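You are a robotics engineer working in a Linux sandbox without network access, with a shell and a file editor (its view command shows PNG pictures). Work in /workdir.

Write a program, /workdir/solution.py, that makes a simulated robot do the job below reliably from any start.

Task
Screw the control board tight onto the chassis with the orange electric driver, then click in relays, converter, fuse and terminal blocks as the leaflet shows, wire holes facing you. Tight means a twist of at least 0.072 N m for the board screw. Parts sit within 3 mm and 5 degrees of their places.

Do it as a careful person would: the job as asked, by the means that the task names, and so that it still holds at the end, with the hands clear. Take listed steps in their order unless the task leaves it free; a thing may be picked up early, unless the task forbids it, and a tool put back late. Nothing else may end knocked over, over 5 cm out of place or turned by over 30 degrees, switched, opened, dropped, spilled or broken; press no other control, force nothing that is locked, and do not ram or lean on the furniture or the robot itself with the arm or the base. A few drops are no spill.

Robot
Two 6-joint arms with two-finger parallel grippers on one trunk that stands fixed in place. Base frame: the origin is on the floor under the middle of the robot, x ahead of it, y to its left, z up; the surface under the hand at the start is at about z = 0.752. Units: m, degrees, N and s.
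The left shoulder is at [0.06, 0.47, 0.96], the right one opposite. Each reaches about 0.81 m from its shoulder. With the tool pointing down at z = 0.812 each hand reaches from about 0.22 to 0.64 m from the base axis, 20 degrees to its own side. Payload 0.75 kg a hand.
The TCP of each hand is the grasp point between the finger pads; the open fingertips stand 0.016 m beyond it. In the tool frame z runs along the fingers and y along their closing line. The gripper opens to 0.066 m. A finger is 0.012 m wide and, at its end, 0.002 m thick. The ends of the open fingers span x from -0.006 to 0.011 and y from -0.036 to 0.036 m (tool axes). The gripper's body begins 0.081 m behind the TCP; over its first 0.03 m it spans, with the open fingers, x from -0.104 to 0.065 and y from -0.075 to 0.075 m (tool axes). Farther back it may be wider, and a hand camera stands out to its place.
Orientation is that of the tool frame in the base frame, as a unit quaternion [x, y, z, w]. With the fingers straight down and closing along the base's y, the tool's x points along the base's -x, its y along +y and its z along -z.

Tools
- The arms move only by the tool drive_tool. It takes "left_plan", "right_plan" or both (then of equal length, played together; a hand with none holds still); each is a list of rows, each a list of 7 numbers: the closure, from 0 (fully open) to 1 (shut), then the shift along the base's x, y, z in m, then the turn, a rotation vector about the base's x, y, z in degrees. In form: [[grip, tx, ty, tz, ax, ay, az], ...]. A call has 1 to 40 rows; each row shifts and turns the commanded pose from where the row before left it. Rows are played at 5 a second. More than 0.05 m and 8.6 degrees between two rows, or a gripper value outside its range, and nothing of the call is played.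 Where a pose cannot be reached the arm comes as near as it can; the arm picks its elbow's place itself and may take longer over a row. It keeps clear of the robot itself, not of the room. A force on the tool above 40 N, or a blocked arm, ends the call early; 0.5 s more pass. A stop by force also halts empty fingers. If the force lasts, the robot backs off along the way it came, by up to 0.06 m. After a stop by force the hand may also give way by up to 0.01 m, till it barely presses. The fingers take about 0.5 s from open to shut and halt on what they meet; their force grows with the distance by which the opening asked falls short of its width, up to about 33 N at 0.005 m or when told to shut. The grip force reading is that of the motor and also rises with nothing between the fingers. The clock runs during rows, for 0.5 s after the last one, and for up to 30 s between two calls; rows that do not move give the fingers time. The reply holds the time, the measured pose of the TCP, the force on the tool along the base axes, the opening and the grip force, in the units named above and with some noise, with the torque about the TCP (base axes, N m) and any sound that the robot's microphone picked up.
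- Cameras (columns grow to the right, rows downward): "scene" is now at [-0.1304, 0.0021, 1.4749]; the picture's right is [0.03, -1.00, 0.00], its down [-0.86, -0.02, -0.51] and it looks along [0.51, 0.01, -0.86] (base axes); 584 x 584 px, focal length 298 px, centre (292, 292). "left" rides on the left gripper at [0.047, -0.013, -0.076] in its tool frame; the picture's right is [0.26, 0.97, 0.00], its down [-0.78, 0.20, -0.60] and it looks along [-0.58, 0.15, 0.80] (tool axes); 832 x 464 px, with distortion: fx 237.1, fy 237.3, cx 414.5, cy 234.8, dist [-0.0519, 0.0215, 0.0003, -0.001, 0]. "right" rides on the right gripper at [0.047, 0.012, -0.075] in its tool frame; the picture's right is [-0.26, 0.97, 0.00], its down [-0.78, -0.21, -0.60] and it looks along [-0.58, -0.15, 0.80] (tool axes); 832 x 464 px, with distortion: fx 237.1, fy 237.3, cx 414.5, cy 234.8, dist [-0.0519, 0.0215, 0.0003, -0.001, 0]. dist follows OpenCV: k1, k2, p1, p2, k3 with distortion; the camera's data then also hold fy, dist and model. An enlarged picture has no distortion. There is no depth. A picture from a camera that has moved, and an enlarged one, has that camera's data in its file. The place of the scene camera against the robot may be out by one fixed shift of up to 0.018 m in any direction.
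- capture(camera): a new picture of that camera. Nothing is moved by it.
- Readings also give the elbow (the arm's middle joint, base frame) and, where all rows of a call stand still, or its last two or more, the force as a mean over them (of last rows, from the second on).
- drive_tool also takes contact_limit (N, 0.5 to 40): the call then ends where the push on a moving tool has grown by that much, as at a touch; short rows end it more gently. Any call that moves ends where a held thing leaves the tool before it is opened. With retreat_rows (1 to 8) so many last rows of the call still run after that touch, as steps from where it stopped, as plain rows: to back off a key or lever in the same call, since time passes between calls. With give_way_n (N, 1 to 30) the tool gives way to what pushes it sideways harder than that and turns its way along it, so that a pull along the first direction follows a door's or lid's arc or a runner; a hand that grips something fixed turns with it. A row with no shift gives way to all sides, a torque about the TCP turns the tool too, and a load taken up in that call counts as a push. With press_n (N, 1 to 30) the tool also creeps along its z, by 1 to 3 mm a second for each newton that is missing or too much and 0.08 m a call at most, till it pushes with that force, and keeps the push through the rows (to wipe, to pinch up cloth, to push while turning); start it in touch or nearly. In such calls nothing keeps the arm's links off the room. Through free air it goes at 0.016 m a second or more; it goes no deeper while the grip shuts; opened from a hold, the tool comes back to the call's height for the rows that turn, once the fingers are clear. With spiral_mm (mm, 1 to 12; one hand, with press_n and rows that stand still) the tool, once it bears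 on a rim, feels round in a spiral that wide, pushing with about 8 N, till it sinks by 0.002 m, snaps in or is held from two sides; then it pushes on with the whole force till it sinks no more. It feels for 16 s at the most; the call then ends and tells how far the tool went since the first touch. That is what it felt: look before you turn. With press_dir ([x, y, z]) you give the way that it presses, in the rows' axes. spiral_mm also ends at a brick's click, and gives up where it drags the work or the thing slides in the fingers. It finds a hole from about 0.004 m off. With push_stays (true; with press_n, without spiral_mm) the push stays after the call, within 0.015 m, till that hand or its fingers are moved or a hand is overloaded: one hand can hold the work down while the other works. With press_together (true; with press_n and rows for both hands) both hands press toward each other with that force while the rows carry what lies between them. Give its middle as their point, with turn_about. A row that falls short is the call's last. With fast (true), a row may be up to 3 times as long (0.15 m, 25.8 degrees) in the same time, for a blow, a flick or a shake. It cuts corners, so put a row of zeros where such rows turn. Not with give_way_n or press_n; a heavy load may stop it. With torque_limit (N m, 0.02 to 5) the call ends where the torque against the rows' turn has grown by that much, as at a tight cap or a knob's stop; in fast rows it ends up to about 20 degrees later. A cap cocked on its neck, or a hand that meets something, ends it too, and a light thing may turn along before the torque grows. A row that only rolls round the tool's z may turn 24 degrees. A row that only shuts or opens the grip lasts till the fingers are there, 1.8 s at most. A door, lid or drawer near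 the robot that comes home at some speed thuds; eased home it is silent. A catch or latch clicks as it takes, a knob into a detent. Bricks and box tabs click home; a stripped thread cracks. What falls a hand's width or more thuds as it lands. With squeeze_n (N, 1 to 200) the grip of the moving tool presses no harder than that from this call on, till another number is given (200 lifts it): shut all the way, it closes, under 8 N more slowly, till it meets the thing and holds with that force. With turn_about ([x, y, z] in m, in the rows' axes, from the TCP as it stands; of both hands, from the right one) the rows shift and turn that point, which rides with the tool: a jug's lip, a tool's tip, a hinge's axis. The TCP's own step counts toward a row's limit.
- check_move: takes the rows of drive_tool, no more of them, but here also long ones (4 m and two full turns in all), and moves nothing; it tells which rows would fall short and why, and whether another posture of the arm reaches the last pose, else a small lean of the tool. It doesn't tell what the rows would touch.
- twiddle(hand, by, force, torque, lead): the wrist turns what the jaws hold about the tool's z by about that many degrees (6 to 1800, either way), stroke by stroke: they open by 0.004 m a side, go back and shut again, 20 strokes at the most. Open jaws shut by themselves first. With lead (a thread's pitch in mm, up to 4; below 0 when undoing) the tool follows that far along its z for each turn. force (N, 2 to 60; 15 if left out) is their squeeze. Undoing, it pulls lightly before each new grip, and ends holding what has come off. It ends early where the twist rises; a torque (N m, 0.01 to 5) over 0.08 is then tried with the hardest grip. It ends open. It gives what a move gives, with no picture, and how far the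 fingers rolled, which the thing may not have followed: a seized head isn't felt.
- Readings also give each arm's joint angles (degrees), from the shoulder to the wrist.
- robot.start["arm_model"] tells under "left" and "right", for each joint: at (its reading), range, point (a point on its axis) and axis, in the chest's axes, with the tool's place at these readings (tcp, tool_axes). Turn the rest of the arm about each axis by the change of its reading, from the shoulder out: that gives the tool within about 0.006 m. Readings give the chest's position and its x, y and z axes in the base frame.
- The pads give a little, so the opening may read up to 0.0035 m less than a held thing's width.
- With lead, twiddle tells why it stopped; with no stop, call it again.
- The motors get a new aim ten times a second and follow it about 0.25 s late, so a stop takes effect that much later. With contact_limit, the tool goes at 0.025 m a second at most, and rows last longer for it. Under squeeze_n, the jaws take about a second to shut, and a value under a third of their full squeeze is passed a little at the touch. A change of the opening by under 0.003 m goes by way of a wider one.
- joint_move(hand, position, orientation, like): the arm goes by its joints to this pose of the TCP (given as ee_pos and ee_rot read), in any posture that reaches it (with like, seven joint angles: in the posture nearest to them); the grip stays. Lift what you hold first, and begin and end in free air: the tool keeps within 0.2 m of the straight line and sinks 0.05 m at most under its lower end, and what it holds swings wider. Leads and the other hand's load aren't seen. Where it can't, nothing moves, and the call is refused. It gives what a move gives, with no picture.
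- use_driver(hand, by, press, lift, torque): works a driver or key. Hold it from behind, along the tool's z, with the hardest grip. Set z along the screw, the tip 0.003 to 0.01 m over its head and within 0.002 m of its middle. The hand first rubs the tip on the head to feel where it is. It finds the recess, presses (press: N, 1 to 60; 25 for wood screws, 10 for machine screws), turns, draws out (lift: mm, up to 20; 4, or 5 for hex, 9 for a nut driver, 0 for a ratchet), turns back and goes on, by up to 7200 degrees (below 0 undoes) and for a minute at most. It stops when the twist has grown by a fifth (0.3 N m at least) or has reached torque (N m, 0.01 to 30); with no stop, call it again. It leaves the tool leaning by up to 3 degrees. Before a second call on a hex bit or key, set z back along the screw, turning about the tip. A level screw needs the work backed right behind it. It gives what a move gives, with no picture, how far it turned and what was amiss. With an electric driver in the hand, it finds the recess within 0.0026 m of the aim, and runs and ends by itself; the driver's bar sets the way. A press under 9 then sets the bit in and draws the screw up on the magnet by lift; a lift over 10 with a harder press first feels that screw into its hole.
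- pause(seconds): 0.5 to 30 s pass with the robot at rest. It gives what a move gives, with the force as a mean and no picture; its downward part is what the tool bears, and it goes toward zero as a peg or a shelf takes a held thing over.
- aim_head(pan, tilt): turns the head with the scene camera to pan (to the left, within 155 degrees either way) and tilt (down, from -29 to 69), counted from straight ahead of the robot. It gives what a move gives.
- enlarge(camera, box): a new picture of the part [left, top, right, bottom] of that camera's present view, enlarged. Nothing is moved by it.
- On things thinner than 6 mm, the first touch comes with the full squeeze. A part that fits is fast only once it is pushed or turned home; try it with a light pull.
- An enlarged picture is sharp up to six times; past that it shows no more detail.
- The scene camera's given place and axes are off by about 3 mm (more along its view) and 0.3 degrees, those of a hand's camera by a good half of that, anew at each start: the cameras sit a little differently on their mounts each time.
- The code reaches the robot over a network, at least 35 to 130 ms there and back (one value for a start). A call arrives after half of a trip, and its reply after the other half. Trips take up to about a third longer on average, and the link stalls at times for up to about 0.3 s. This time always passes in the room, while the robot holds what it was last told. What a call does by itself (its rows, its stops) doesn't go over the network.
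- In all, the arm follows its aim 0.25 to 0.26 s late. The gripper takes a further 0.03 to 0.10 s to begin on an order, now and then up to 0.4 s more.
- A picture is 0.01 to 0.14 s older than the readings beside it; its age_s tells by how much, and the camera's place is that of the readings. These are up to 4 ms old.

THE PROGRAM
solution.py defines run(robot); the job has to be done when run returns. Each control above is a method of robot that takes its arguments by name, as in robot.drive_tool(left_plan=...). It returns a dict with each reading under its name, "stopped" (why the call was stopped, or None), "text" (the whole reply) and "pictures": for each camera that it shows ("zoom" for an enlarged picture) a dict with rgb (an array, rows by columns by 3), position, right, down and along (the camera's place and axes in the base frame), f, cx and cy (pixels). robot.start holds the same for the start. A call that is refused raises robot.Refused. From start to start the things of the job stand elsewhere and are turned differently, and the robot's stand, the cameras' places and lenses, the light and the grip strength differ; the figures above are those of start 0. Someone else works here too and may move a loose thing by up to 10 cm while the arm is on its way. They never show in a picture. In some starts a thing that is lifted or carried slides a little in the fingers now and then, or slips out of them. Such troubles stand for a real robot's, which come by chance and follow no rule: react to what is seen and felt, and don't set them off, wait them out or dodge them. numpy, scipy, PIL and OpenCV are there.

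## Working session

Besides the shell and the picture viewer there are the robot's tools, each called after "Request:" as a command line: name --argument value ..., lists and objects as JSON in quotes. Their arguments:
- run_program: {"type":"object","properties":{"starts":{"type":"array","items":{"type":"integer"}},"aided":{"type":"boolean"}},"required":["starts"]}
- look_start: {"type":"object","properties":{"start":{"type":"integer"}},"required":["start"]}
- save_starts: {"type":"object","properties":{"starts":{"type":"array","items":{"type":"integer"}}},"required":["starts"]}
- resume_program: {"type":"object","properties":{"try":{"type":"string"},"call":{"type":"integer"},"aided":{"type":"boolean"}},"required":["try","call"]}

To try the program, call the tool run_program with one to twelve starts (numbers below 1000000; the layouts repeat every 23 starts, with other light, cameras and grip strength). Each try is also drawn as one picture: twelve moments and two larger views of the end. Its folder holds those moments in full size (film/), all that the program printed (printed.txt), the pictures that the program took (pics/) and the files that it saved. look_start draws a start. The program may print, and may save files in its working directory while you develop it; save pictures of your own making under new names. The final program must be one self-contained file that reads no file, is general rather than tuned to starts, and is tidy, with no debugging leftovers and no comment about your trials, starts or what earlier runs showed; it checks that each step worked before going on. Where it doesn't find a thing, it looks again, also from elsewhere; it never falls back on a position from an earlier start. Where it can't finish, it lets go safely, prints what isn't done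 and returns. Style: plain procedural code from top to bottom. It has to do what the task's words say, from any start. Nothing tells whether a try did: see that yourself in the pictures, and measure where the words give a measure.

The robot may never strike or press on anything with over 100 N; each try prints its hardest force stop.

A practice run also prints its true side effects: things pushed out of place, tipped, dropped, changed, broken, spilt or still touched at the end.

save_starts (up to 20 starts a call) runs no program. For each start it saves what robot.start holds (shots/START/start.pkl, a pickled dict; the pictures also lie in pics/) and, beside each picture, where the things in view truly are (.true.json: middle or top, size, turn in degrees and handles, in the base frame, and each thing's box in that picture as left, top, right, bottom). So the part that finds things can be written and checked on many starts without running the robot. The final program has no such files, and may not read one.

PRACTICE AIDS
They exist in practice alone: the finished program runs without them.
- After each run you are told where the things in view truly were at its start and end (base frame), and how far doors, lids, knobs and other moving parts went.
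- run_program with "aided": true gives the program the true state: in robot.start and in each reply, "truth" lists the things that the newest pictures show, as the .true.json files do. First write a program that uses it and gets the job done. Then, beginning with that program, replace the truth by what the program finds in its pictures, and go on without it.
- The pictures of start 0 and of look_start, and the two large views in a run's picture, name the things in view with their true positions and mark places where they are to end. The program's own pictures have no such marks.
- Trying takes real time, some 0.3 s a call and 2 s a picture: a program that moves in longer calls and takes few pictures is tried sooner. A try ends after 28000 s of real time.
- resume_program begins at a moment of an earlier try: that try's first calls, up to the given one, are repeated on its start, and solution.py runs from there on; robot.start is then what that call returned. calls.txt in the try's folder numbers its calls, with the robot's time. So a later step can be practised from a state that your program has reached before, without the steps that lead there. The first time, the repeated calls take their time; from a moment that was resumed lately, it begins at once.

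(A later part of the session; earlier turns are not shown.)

```bash
cd /workdir && ls && wc -l src/* && cat final.sh build.sh && cat dev/faults.py dev/full.py
```

```text
build.sh
d.sh
dev
final.sh
o.sh
pics
rp.py
runs
shots
sk.py
solution.py
src
start0
view
    82 src/a_geo.py
   134 src/b_arm.py
   267 src/c_vis.py
   162 src/d_models.py
   210 src/e_look.py
   325 src/f_move.py
   410 src/g_find.py
   221 src/h_plan.py
   348 src/i_hand.py
   415 src/j_steps.py
   145 src/z_run.py
  2719 total
#!/bin/bash
cd /workdir && cat src/[a-z]_*.py | grep -v '# DEV$' > solution.py && python3 -c "exec(open('solution.py').read())" && wc -l solution.py && awk 'length>120{print FILENAME": "FNR": "length}' solution.py
#!/bin/bash
# build.sh <dev script>: development build
cd /workdir && cat src/[a-z]_*.py dev/hooks.py "$@" > solution.py && python3 -c "import ast;ast.parse(open('solution.py').read())" && python3 -c "exec(open('solution.py').read())"

FAULT = {'rng': None, 'plan': None, 'now': None}
_travel, _play, _steps_of = travel, play, steps_of
def steps_of(job):
    rng = FAULT['rng'] = np.random.default_rng(int(abs(job['robot'].start['left_ee_pos'][0] * 1e4) + abs(job['robot'].start['right_ee_pos'][1] * 1e7)))
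    ks = rng.choice(list(PARTS), 3, replace=False)
    FAULT['plan'] = {'screw': rng.choice([0.1, 0.5, 1.0]), ks[0]: 1.0, ks[1]: rng.uniform(0.4, 0.9), ks[2]: rng.uniform(0.0, 0.4)}
    note('faults', FAULT['plan'])
    return _steps_of(job)
def travel(job, arm, *a, **k):
    if arm['load'] and arm['load']['kind'] in FAULT['plan']: FAULT['now'] = FAULT['plan'].pop(arm['load']['kind'])
    return _travel(job, arm, *a, **k)
def play(job, arm, aims, grips=None, **o):
    if FAULT['now'] is not None and arm['load']:
        k = max(1, int(FAULT['now'] * len(aims))); share = FAULT['now']; FAULT['now'] = None
        _play(job, arm, list(aims[:k]))
        print('While DROP', arm['load']['kind'], round(share, 2), load_frame(arm)[:3, 3], DEV['n'])
        _play(job, arm, [arm['aim']] * 4, [1 - (arm['width'] + 0.004) / 0.066] * 4)
        _play(job, arm, [arm['aim']], [1.0])
        aims = list(aims[k - 1:]); grips = None
    return _play(job, arm, aims, grips, **o)

import traceback, json
def run(robot):
    real = sys.stdout
    robot = begin(robot)
    cfg = json.load(open('/workdir/dev/cfg.json'))
    if robot.start['t'] > 0: job = load(robot, cfg['resume'])
    else: job = new_job(robot); job['at'] = 0
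    steps = steps_of(job)[:cfg.get('upto', 99)]
    try:
        if robot.start['t'] > 0 and cfg.get('tidy'): tidy_up(job)
        while job['at'] < len(steps):
            note('STEP', job['at'], steps[job['at']][0])
            if not attempt(job, *steps[job['at']]): break
            job['at'] += 1; save(job, 'step%02d' % job['at'])
        stand_down(job)
    except Exception:
        traceback.print_exc(file=sys.stdout); save(job, 'crash')
    save(job, 'end')
    sys.stdout = real
    print('done', job['at'], 'of', len(steps))
    print(''.join([l for l in open('out.txt') if l.startswith(('While', 'Traceback'))][:22]))
```

```bash
cd /workdir && cat src/j_steps.py src/z_run.py
```

```text
# ------------------------------------------------------------------ the steps of the job

def near_pictures(job, point, reach):
    """Pictures of the place round a point, from the head and from each hand that is near it."""
    room = around(point, reach)
    near = [arm for arm in job["arms"] if norm(hand_frame(arm)[:3, 3] - point) < 0.3]
    return pinned(job, [scene_picture(job, room)] + [hand_picture(job, arm, room, 900) for arm in near], point)


def hole_is_empty(job, hole):
    """Whether any camera shows a screw hole dark, with its white ring all round it."""
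    frame = on_board(job, *hole, 0)
    circles = carry(frame, [circle_edges(0 * Z, radius, "white", 36)[:, AT] for radius in mm(4, 1.6)])
    for picture in near_pictures(job, frame[:3, 3], 0.022):
        pixels = project(picture, circles)
        ring, middle = tone(sample(picture["rgb"], pixels))[..., 0]
        note("ring", np.ptp(ring), ring.min() - middle.max(), np.all(sample(picture["free"], pixels) > 250))  # DEV
        sketch(job, picture, MODELS["screw"], shifted(frame, -Z * 0.011))  # DEV
        if np.ptp(ring) < 0.35 and ring.min() > middle.max() + 0.35:
            return True
    return False


def see_seated(job, thing, seat, sigma, leeway):
    """Look at a thing that the hand has just left, if need be once more with the arms out of the way; tells whether it
    lies within the leeway of its seat."""
    model, blockers, seen = thing["model"], blockers_for(job, [thing]), False
    point = carry(seat, model["middle"])
    for arms in ([], job["arms"]):
        for arm in sorted(arms, key=lambda arm: -norm(hand_frame(arm)[:3, 3] - point)):
            park(job, arm)
        pictures = near_pictures(job, point, model["radius"] + 0.008)
        if thing["kind"] in PARTS:
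            pictures = close_views(pictures, model, point)
        found = search(pictures, model, seat, sigma, blockers, point, 2)
        note("seated", thing["kind"], found["hits"], found["share"], twist_between(seat, found["frame"], point) / spread(1, 1))  # DEV
        for picture in pictures: sketch(job, picture, model, found["frame"], blockers)  # DEV
        if found["share"] > 0.33:
            thing["frame"], seen = found["frame"], True
            if norm(twist_between(seat, found["frame"], point) / leeway) < 1:
                return True
    if not seen:
        lose(job, thing, point)
        raise Trouble("the " + thing["kind"] + " isn't where the hand left it")
    return False


def on_board(job, x, y, z):
    """A frame on the board as it sits, or will sit, on the chassis."""
    board = things_of(job, "board")[0]
    frame = board["frame"] if board["seat"] else things_of(job, "chassis")[0]["frame"] @ pose(mm(0, 0, 19.8))
    return frame @ pose(mm(x, y, z))


def all_round(frame, step):
    return [frame @ upright(0 * Z, yaw) for yaw in range(0, 360, step)]


def seats_at(job, kind, place):
    """The frames that a screw or part may have at a place on the board when the hand lets go of it. A part faces the
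    robot; one without wire holes may also face away, once that has failed several times."""
    if kind == "screw":
        return all_round(on_board(job, *place, -7), 30)
    return all_round(on_board(job, *place, SOCKET_FLOOR), 180 if kind in PRINTS and job["failures"] > 2 else 360)


def board_solids(job):
    return placed(MODELS["board"]["solids"], on_board(job, 0, 0, 0))


def put_aside(job, thing):
    """Move a small thing to a place from which it can go to the board later."""
    kind, ways = thing["kind"], ways_to_take(job, thing)
    places = SCREW_HOLES[2:] if kind == "screw" else [(x, y) for other, x, y in SOCKETS if other == kind]
    if ways and take(job, ways[0]):
        note("plan", kind, middle_of(thing), "early cost", ways[0]["cost"], "pitch", 180 - lean_of(ways[0]["grip"]), "skew", skew_of(kind, ways[0]["grip"]))  # DEV
        plan = plan_with_stop(job, room_for(job, thing, board_solids(job)), [way_in_hand(ways[0]["arm"])],
                              [seat for place in places for seat in seats_at(job, kind, place)])
        if plan is None:
            raise Trouble("there is no room for the " + kind)
        put_down(job, plan["arm"], [plan["stop"]])


def least_cost(job, thing, extra=(), without=()):
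    """How hard a thing is to take with these solids added to the bench and these things gone from it."""
    ways = ways_to_take(dict(job, things=standing(job, without)), thing, extra)
    return ways[0]["cost"] if ways else OUT_OF_REACH


def small_things(job):
    """The loose screws and parts, in the order in which they are needed."""
    return [thing for kind in ("screw", *PARTS) for thing in loose_things(job, kind)]


def in_the_way(job, thing):
    """The small things of which each alone keeps the hands from this one."""
    near = [other for other in small_things(job) if 0 < norm(middle_of(other) - middle_of(thing)) < 0.14]
    hemmed_in = least_cost(job, thing) >= OUT_OF_REACH
    return [other for other in near if hemmed_in and least_cost(job, thing, without=[other]) < OUT_OF_REACH]


def fetch_out(job):
    """Put aside those screws and parts that the board would cut off from the hands, and what is in their way."""
    parts = [box for kind, x, y in SOCKETS for box in placed(MODELS[kind]["solids"], seats_at(job, kind, (x, y))[0])]
    for kind in HANDLED:
        look_about(job, kind, len(things_of(job, kind)))
        for thing in loose_things(job, kind):
            if thing["model"]["small"] and least_cost(job, thing) > 6:
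                inspect(job, thing)
    for _ in range(8):
        small, to_move = small_things(job), []
        for i, thing in enumerate(small):
            earlier = [other for other in small[:i] if other["kind"].split()[-1] != thing["kind"].split()[-1]]
            later = least_cost(job, thing, board_solids(job) + ([] if thing["kind"] == "screw" else parts), earlier)
            now = least_cost(job, thing) if later > 4 else later
            if now < later - 1:
                to_move.append(thing)
            elif later >= OUT_OF_REACH:
                to_move += in_the_way(job, thing)
        if not to_move:
            return
        put_aside(job, to_move[0])


def seat_board(job):
    seat = on_board(job, 0, 0, 0)
    arm = fetch(job, "board", [seat])
    seat, watcher = bring_over(job, arm, [seat], 0.008)
    for _ in range(5):
        settle(job, arm, hand_for(arm, seat, 0.012), MM)
        push(job, arm, hand_for(arm, seat), 2, 2)
        if norm(twist_between(seat, measure_load(job, arm, watcher)) / spread(2, 1.2)) < 1:
            break
        glide(job, arm, hand_for(arm, seat, 0.016), learn=False)
        measure_load(job, arm, watcher)
    else:
        raise Trouble("the board doesn't go over its pins")
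    board = let_go(job, arm)
    if not see_seated(job, board, seat, spread(1.5, 1), spread(1.6, 1)):
        raise Trouble("the board doesn't lie flat on its posts")
    board["seat"] = "chassis"


def check_screw(job, screw):
    hole = screw["seat"]
    if hole_is_empty(job, hole):
        lose(job, screw, on_board(job, *hole, 0)[:3, 3])
        raise Trouble("the screw doesn't stand in its hole")


def set_screw(job, hole):
    """Stand a screw in a hole of the board."""
    seats = seats_at(job, "screw", hole)
    arm = fetch(job, "screw", seats)
    for _ in range(3):
        seat, watcher = bring_over(job, arm, seats, 0.007)
        feel_in(job, arm, watcher, shifted(seat, Z * 0.007), 0.6 * MM)
        push(job, arm, hand_for(arm, seat, -1.5 * MM), 0.5)
        if (load_frame(arm) - seat)[2, 3] > MM:
            push(job, arm, hand_for(arm, seat, -1.5 * MM), 0.5, stir=1.5 * MM)
        if (load_frame(arm) - seat)[2, 3] < MM and not hole_is_empty(job, hole):
            break
        glide(job, arm, shifted(hand_frame(arm), Z * 0.025), learn=False)
        measure_load(job, arm, watcher)
    else:
        raise Trouble("the screw doesn't go down its hole")
    screw = let_go(job, arm)
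    screw["seat"], screw["frame"] = hole, on_board(job, *hole, -11)
    check_screw(job, screw)


def driver_seats(job, hole):
    return all_round(on_board(job, *hole, 3), 10)


def take_driver(job, tasks):
    """Take the driver by the grip that suits most of the tasks, each of which is a list of seats; high up, if the
    other hand will need room on it."""
    for _ in range(4):
        if not loose_things(job, "driver"):
            hunt(job, "driver")
        driver = things_of(job, "driver")[0]
        room = room_for(job, driver)

        def onward(way):
            efforts = np.array([best_seat(room, way["arm"], way["grip"], way["width"], seats)[0] for seats in tasks])
            height, leeway = (0.195, 0.01) if driver["shaken"] else (0.195 if efforts.max() > 6 else 0.165, 0.03)
            return np.minimum(efforts, 8).sum() + abs(carry(way["grip"], PAD)[2] - height) / leeway

        plan = cheapest(ways_to_take(job, driver), onward)
        if plan is None:
            break
        note("driver plan", plan["arm"]["name"], plan["cost"], carry(plan["grip"], PAD), 180 - lean_of(plan["grip"]), [round(best_seat(room, plan["arm"], plan["grip"], plan["width"], seats)[0], 1) for seats in tasks])  # DEV
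        if take(job, plan):
            return plan["arm"]
    raise Trouble("no hand can get at the driver")


def plan_meeting(job, giver, ways):
    """Where the driver is best held out for one of the other hand's ways to grip it, and that grip."""
    taker, driver = other_arm(job, giver), giver["load"]
    room, best = room_for(job, driver), None
    ways = sorted(ways, key=lambda way: way["cost"])
    places = [place for x in (0.28, 0.36, 0.44) for place in all_round(pose((x, 0, MAT + 0.07)), 15)]
    for spare in mm(5, 0, -3):
        for place in [] if best else places:
            giving = effort(room, giver, hand_for(giver, place), 0.066)
            if giving < (best["cost"] if best else OUT_OF_REACH):
                solids = arm_solids(dict(giver, opening=0.066), joints_for(giver, hand_for(giver, place)))
                beside = room_for(job, driver, [(centre, half + spare) for centre, half in solids])
                way = cheapest(ways, lambda way: giving + effort(beside, taker, place @ way["grip"], 0.066),
                               best["cost"] if best else OUT_OF_REACH)
                best = dict(way, place=place) if way else best
    if best is None:
        raise Trouble("the hands can't meet at the driver")
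    note("meeting", best["cost"], best["place"][:3, 3], yaw_of(best["place"]), carry(best["grip"], PAD), best["grip"][:3, 2])  # DEV
    return best["place"], best["grip"]


def hold_out(job, giver, ways):
    """Hold the driver out to the other hand, which comes close in one of these ways to grip it, and looks at it.
    Returns that grip and the picture."""
    taker, driver = other_arm(job, giver), giver["load"]
    place, grip = plan_meeting(job, giver, ways)
    park(job, taker)
    travel(job, giver, joints_for(giver, hand_for(giver, place)))
    measure_load(job, giver)
    settle(job, giver, hand_for(giver, place), 2 * MM)
    travel(job, taker, joints_for(taker, backed_off("driver", place @ grip), joints_for(taker, place @ grip)))
    sight(job, taker)
    picture = hand_picture(job, taker, around(carry(place, Z * 0.15), 0.09))
    found = search([picture], driver["model"], load_frame(giver), spread(2, 0.7), centre=carry(place @ grip, PAD))
    note("offered", found["hits"], found["share"], twist_between(load_frame(giver), found["frame"], carry(place @ grip, PAD)) / spread(1, 1))  # DEV
    sketch(job, picture, driver["model"], found["frame"])  # DEV
    driver["frame"] = found["frame"] if found["share"] > 0.45 else load_frame(giver)
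    return grip, picture


def hand_over(job, giver, seats):
    """Pass the driver to the other hand, in a grip that reaches one of the seats."""
    taker, driver = other_arm(job, giver), giver["load"]
    room = room_for(job, driver)
    grip, _ = hold_out(job, giver, [{"cost": best_seat(room, taker, grip, width, seats)[0], "grip": grip}
                                    for grip, width in grips_for("driver", np.eye(4))])
    settle(job, taker, driver["frame"] @ grip, 1.5 * MM)
    close_on(job, taker, driver, grip, giver["width"])
    let_go(job, giver)
    park(job, giver)
    measure_load(job, taker)
    return taker


def set_bar(job, arm):
    """See to it that the red end of the driver's bar sticks out, as it must for driving screws in. If the green end
    does, the other hand pinches it in, aslant, with its second finger on the handle just above the red end."""
    other, driver = other_arm(job, arm), arm["load"]
    aslant = pose(mm(3.5, 0, 109), turn(Y, 19))
    ways = [{"cost": abs(pitch - 85) / 15, "grip": aslant @ grip_frame(0 * Z, spin, pitch)}
            for spin in (90, 270) for pitch in (65, 75, 85, 95)]
    for _ in range(4):
        grip, picture = hold_out(job, arm, ways)
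        points = carry(driver["frame"], [mm(x, 0, 102) for x in (-26, 26, -18, 18)])
        colours = np.log(sample(picture["rgb"], project(picture, points)) + 10)
        redness = colours[:, 0] - colours[:, 1]
        note("bar", redness)  # DEV
        if redness[1::2].sum() > redness[::2].sum():
            arm["hold"] = arm["hold"] @ upright(0 * Z, 180)
        elif redness[0] < 0.5:
            settle(job, other, driver["frame"] @ grip, 1.5 * MM)
            play(job, other, [other["aim"]] * 8, np.minimum(np.arange(1, 9) * 0.06, 0.31))
            set_opening(job, other, 0.066)
            glide(job, other, backed_off("driver", hand_frame(other)), learn=False)
        if redness[:2].max() >= 0.5:
            driver["shaken"] = False
            park(job, other)
            return
    raise Trouble("the driver's bar isn't set to drive screws in")


def driver_hand(job, tasks):
    """The arm that holds the driver so that it reaches the first of the tasks."""
    arm = next((arm for arm in job["arms"] if arm["load"]), None) or take_driver(job, tasks)
    if arm["load"]["shaken"]:
        set_bar(job, arm)
    room = room_for(job, arm["load"])
    if best_seat(room, arm, inverse(arm["hold"]), arm["width"], tasks[0])[0] > 9:
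        arm = hand_over(job, arm, tasks[0])
    return arm


def drive(job, arm, seat):
    """Press the driver on the screw, which makes it run, till the screw is down on the board and twists back clearly
    more than the joints' friction could feign. Returns that twist, or 0."""
    board = seat[2, 3] - 0.003
    push(job, arm, hand_for(arm, seat, 2.5 * MM), 3, 0)
    heights, twists = [load_frame(arm)[2, 3] - board], [0.0]
    for count in range(28):
        reply = push(job, arm, hand_for(arm, seat, heights[-1] - 3.3 * MM), 7, 0)
        twist = twists[-1] - np.clip(np.median(twists), 0, 0.07)
        if twist > 0.18 and heights[-1] < 2 * MM:
            return twist
        if twist < -0.25 or heights[-1] < -2 * MM or count > 5 and heights[-7] - heights[-1] < 0.5 * MM:
            break
        heights.append(load_frame(arm)[2, 3] - board)
        twists.append(reply[arm["name"] + "_ft_torque"][2])
        note("drive", heights[-1] * 1000, reply[arm["name"] + "_ft_torque"])  # DEV
    return 0.0


def draw_out(job, arm):
    """Lift the bit out of the screw's head, and wait for it if it sticks there."""
    goal = shifted(hand_frame(arm), Z * 0.016)
    glide(job, arm, goal, learn=False)
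    for _ in range(5):
        if (goal - hand_frame(arm))[2, 3] > 0.009:
            play(job, arm, [arm["aim"]] * 2)
            note("sticks", (goal - hand_frame(arm))[2, 3] * 1000, arm["force"])  # DEV


def tighten(job, hole):
    if not any(screw["seat"] == hole for screw in things_of(job, "screw")):
        set_screw(job, hole)
    screws = [screw for screw in things_of(job, "screw") if screw["seat"] and not screw["tight"]]
    screws.sort(key=lambda screw: screw["seat"] != hole)
    tasks = [driver_seats(job, screw["seat"]) for screw in screws]
    arm = driver_hand(job, tasks)
    seat, watcher = bring_over(job, arm, tasks[0], 0.007)
    for _ in range(4):
        measure_tip(job, arm, watcher)
        settle(job, arm, hand_for(arm, seat, 0.009), MM)
        twist = drive(job, arm, seat)
        draw_out(job, arm)
        if twist:
            print("The screw at", hole, "is tight: it twists back with", round(twist, 2), "N m.")
            screws[0]["tight"], screws[0]["frame"] = True, on_board(job, *hole, -16)
            return
        measure_load(job, arm, watcher)
        glide(job, arm, hand_for(arm, seat, 0.013))
        check_screw(job, screws[0])
    arm["load"]["shaken"] = True
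    raise Trouble("the screw doesn't get tight")


def driver_is_home(job):
    return any(norm(twist_between(driver["home"], driver["frame"]) / spread(15, 24)) < 1
               for driver in loose_things(job, "driver"))


def return_driver(job):
    """Stand the driver in its holder as it stood, or turned as little as the arm allows."""
    if driver_is_home(job):
        return
    home = things_of(job, "driver")[0]["home"]
    seats = [upright(carry(home, Z * 0.05) - Z * 0.05, yaw_of(home) + yaw) for yaw in (0, 7, -7, 14, -14)]
    arm = driver_hand(job, [seats])
    easy = [seat for seat in seats if seat_for_load(room_for(job, arm["load"]), arm, [seat])[0] < 3]
    seat, _ = bring_over(job, arm, easy[:1] or seats, 0.064, watched=False)
    for _ in range(3):
        feel_in(job, arm, None, shifted(seat, Z * 0.061), 1.5 * MM)
        push(job, arm, hand_for(arm, seat, 0.05), 1.5)
        if (load_frame(arm) - seat)[2, 3] < 0.053:
            break
        glide(job, arm, hand_for(arm, seat, 0.074), learn=False)
        measure_load(job, arm)
    else:
        raise Trouble("the driver doesn't go down its holder")
    # The tip mustn't be pressed on the holder's floor: that would run the motor.
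    glide(job, arm, hand_for(arm, seat, 2 * MM), learn=False)
    see_seated(job, let_go(job, arm), seat, spread(3, (1.5, 1.5, 10)), spread(15, 24))
    if not driver_is_home(job):
        raise Trouble("the driver doesn't stand in its holder")


def press_home(job, arm, seat):
    """Push the part down its socket harder and harder till it clicks; tells whether it did."""
    for force, stir in ((11, 0), (14, 2.5), (19, 0), (24, 2.5)):
        push(job, arm, hand_for(arm, seat), force, 2, stir * MM)
        if has_clicked(job):
            break
    push(job, arm, hand_for(arm, seat), 2)
    return has_clicked(job)


def grip_higher(job, arm, depth):
    """Take a new grip on a part that stands in its socket, if the fingers would come down on the rim."""
    part, hand = arm["load"], hand_frame(arm)
    rise = depth + 4 * MM - carry(inverse(arm["hold"]), finger_outline(arm["opening"], [0]))[..., 2].min()
    if rise > 2 * MM:
        part["frame"], arm["load"] = load_frame(arm), None
        set_opening(job, arm, opening_for(arm["width"], False))
        settle(job, arm, shifted(hand, Z * rise), MM)
        close_on(job, arm, part, inverse(part["frame"]) @ shifted(hand, Z * rise), arm["width"])
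    return rise > 2 * MM


def click_in(job, kind, x, y):
    seats = seats_at(job, kind, (x, y))
    depth = (PARTS[kind][2] - SOCKET_FLOOR) * MM
    arm = fetch(job, kind, seats)
    seat, watcher = bring_over(job, arm, seats, depth)
    job["heard"] = ""
    for _ in range(3):
        stir_in(job, arm, watcher, shifted(seat, Z * depth))
        if press_home(job, arm, seat) or grip_higher(job, arm, depth) and press_home(job, arm, seat):
            break
        glide(job, arm, hand_for(arm, seat, depth + 0.008), learn=False)
        measure_load(job, arm, watcher)
    else:
        raise Trouble("the " + kind + " doesn't click in")
    part = let_go(job, arm, False)
    if not see_seated(job, part, seat, spread(1, 2), spread(2.4, 4.5)) or not has_clicked(job):
        raise Trouble("the " + kind + " doesn't sit home")
    part["seat"], part["frame"] = (x, y), seat


# ------------------------------------------------------------------ the job

def new_job(robot):
    start = robot.start
    job = {"robot": robot, "arms": [new_arm("left", 1, start), new_arm("right", -1, start)], "gains": None,
           "heard": "", "misses": [], "lost at": {}, "failures": 0}
    take_readings(job, start)
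    for arm in job["arms"]:
        shot = start["pictures"][arm["name"]]
        arm["view"] = as_picture(shot, given_frame(shot))
        arm["mount"] = arm["given mount"] = inverse(chain(arm, arm["q"])[0]) @ given_frame(shot)
        arm["aim"] = arm["q"] - lag(arm, arm["q"], 0)
        arm["park"] = joints_for(arm, pointing(arm, arm["shoulder"] + [0.2, 0.14 * arm["side"], 0.13], 10))
    lowest = min(hand_frame(arm)[2, 3] for arm in job["arms"])
    unseen = {"solids": [solid(0 * Z, (3, 3, min(lowest - 0.05, 0.98)))]}
    counts = {"screw": 4, "blue relay": 2, "yellow relay": 2}
    job["things"] = [new_thing("bench", np.eye(4), unseen)]
    job["things"] += [new_thing(kind) for kind in MODELS for _ in range(counts.get(kind, 1))]
    return job


def look_round(job):
    """Move the arms out of the way and find the things on the bench."""
    for arm in job["arms"]:
        park(job, arm)
    for pan, tilt in ((0, 50), (8, 44), (-8, 56)):
        job["robot"].aim_head(pan=pan, tilt=tilt)
        shot = job["robot"].capture(camera="scene")["pictures"]["scene"]
        job["scene"] = as_picture(shot, given_frame(shot))
        job["tiles"] = bench_tiles(job["scene"])
        bench = {"solids": [solid(0 * Z, (3, 3, MAT)), solid(0 * Z, (2 * DECK_FRONT, 1.3, DECK_TOP))]}
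        job["things"] = [new_thing("bench", np.eye(4), bench)] + [new_thing(old["kind"]) for old in job["things"][1:]]
        survey(job)
        if all(loose_things(job, kind) for kind in ("chassis", "holder")):
            return
    raise Trouble("the chassis or the driver's holder isn't to be seen")


def calibrate(job, arm):
    """Learn how the hand truly lies against its readings, by looking at the chassis from several sides."""
    point = things_of(job, "chassis")[0]["frame"][:3, 3] + Y * 0.03 * arm["side"]
    park(job, other_arm(job, arm))
    mounted, sightings = False, 0
    for slope, spin, reach in ((60, 0, 0.26), (45, 45, 0.22), (45, -45, 0.22), (75, 0, 0.2), (40, 0, 0.3),
                               (50, 25, 0.26), (50, -25, 0.26), (35, 10, 0.2)):
        q = viewpoint(job, arm, point, reach, (slope, slope - 15), (spin,)) if sightings < 4 else None
        if q is not None:
            travel(job, arm, q)
            fingers = carry(hand_frame(arm), around(Z * 0.005, 0.05))
            mounted = mounted or learn_mount(arm, [hand_picture(job, arm), hand_picture(job, arm, fingers)])
            sightings += mounted and sight(job, arm)
    if sightings < 2:
        raise Trouble("the " + arm["name"] + " hand's camera doesn't make out the chassis")


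def put_away(job, arm):
    """Put what the hand holds in a safe place."""
    thing = arm["load"]
    if thing["kind"] == "driver":
        return_driver(job)
    elif thing["kind"] == "board":
        put_down(job, arm, [thing["home"]])
    else:
        measure_load(job, arm)
        room = room_for(job, thing)
        sides = [stops for stops in stops_for(job, thing)
                 if stops and seat_for_load(room, arm, stops)[0] < OUT_OF_REACH]
        put_down(job, arm, (sides + [[thing["home"]]])[0])


def lift_clear(job, arm):
    """Raise a hand that is close to the things on the bench."""
    for _ in range(3):
        goal = shifted(hand_frame(arm), Z * 0.028)
        close = clearance(arm, arm["q"], present_shape(arm), obstacles_for(job)) < 0.012
        if close and line_joints(arm, arm["q"], goal):
            glide(job, arm, goal, learn=False)


def tidy_up(job):
    """After a step has gone wrong: empty the hands and look at the bench anew."""
    for arm in job["arms"]:
        lift_clear(job, arm)
    for arm in job["arms"]:
        if arm["load"]:
            put_away(job, arm)
    if "tiles" in job:
        survey(job)


def attempt(job, name, step, *details):
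    """Do a step, and again from a fresh look if it goes wrong; tells whether it is done."""
    for failures in range(6):
        job["failures"] = failures
        try:
            if failures:
                tidy_up(job)
            step(job, *details)
            return True
        except Exception as trouble:
            print("While trying to", name + ":", trouble)
            if not isinstance(trouble, Trouble): import traceback; traceback.print_exc(file=sys.stdout)  # DEV
            save(job, "trouble")  # DEV
    return False


def set_down_here(job, arm):
    """Lower the load till it touches whatever is under it, and let go."""
    height = lowest_point(arm["load"]["model"], load_frame(arm)) - MAT
    glide(job, arm, shifted(hand_frame(arm), -Z * height), 0.02, learn=False, contact_limit=8)
    let_go(job, arm)


def stand_down(job):
    """Leave both hands empty and clear of the work."""
    for unload in (put_away, put_away, set_down_here):
        for arm in sorted(job["arms"], key=lambda arm: not arm["load"]):
            try:
                lift_clear(job, arm)
                if arm["load"]:
                    unload(job, arm)
                park(job, arm)
            except Exception as trouble:
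                print("While clearing the", arm["name"], "hand:", trouble)


def steps_of(job):
    steps = [("find the things", look_round)]
    steps += [("calibrate the " + arm["name"] + " hand", calibrate, arm) for arm in job["arms"][::-1]]
    steps += [("fetch out what is hard to reach", fetch_out), ("seat the board", seat_board)]
    steps += [(f"set a screw at {hole}", set_screw, hole) for hole in SCREW_HOLES]
    steps += [(f"tighten the screw at {hole}", tighten, hole) for hole in SCREW_HOLES[::-1]]
    steps += [("put the driver back", return_driver)]
    return steps + [(f"click in the {kind} at {x, y}", click_in, kind, x, y) for kind, x, y in SOCKETS]


def run(robot):
    job = new_job(robot)
    steps = steps_of(job)
    while steps and attempt(job, *steps[0]):
        steps.pop(0)
    stand_down(job)
    print("Not done: " + "; ".join(step[0] for step in steps) if steps else "The control unit is put together.")
```

```bash
cd /workdir && ./final.sh && cp solution.py dev/cand_038.py
```

```text
2674 solution.py
```

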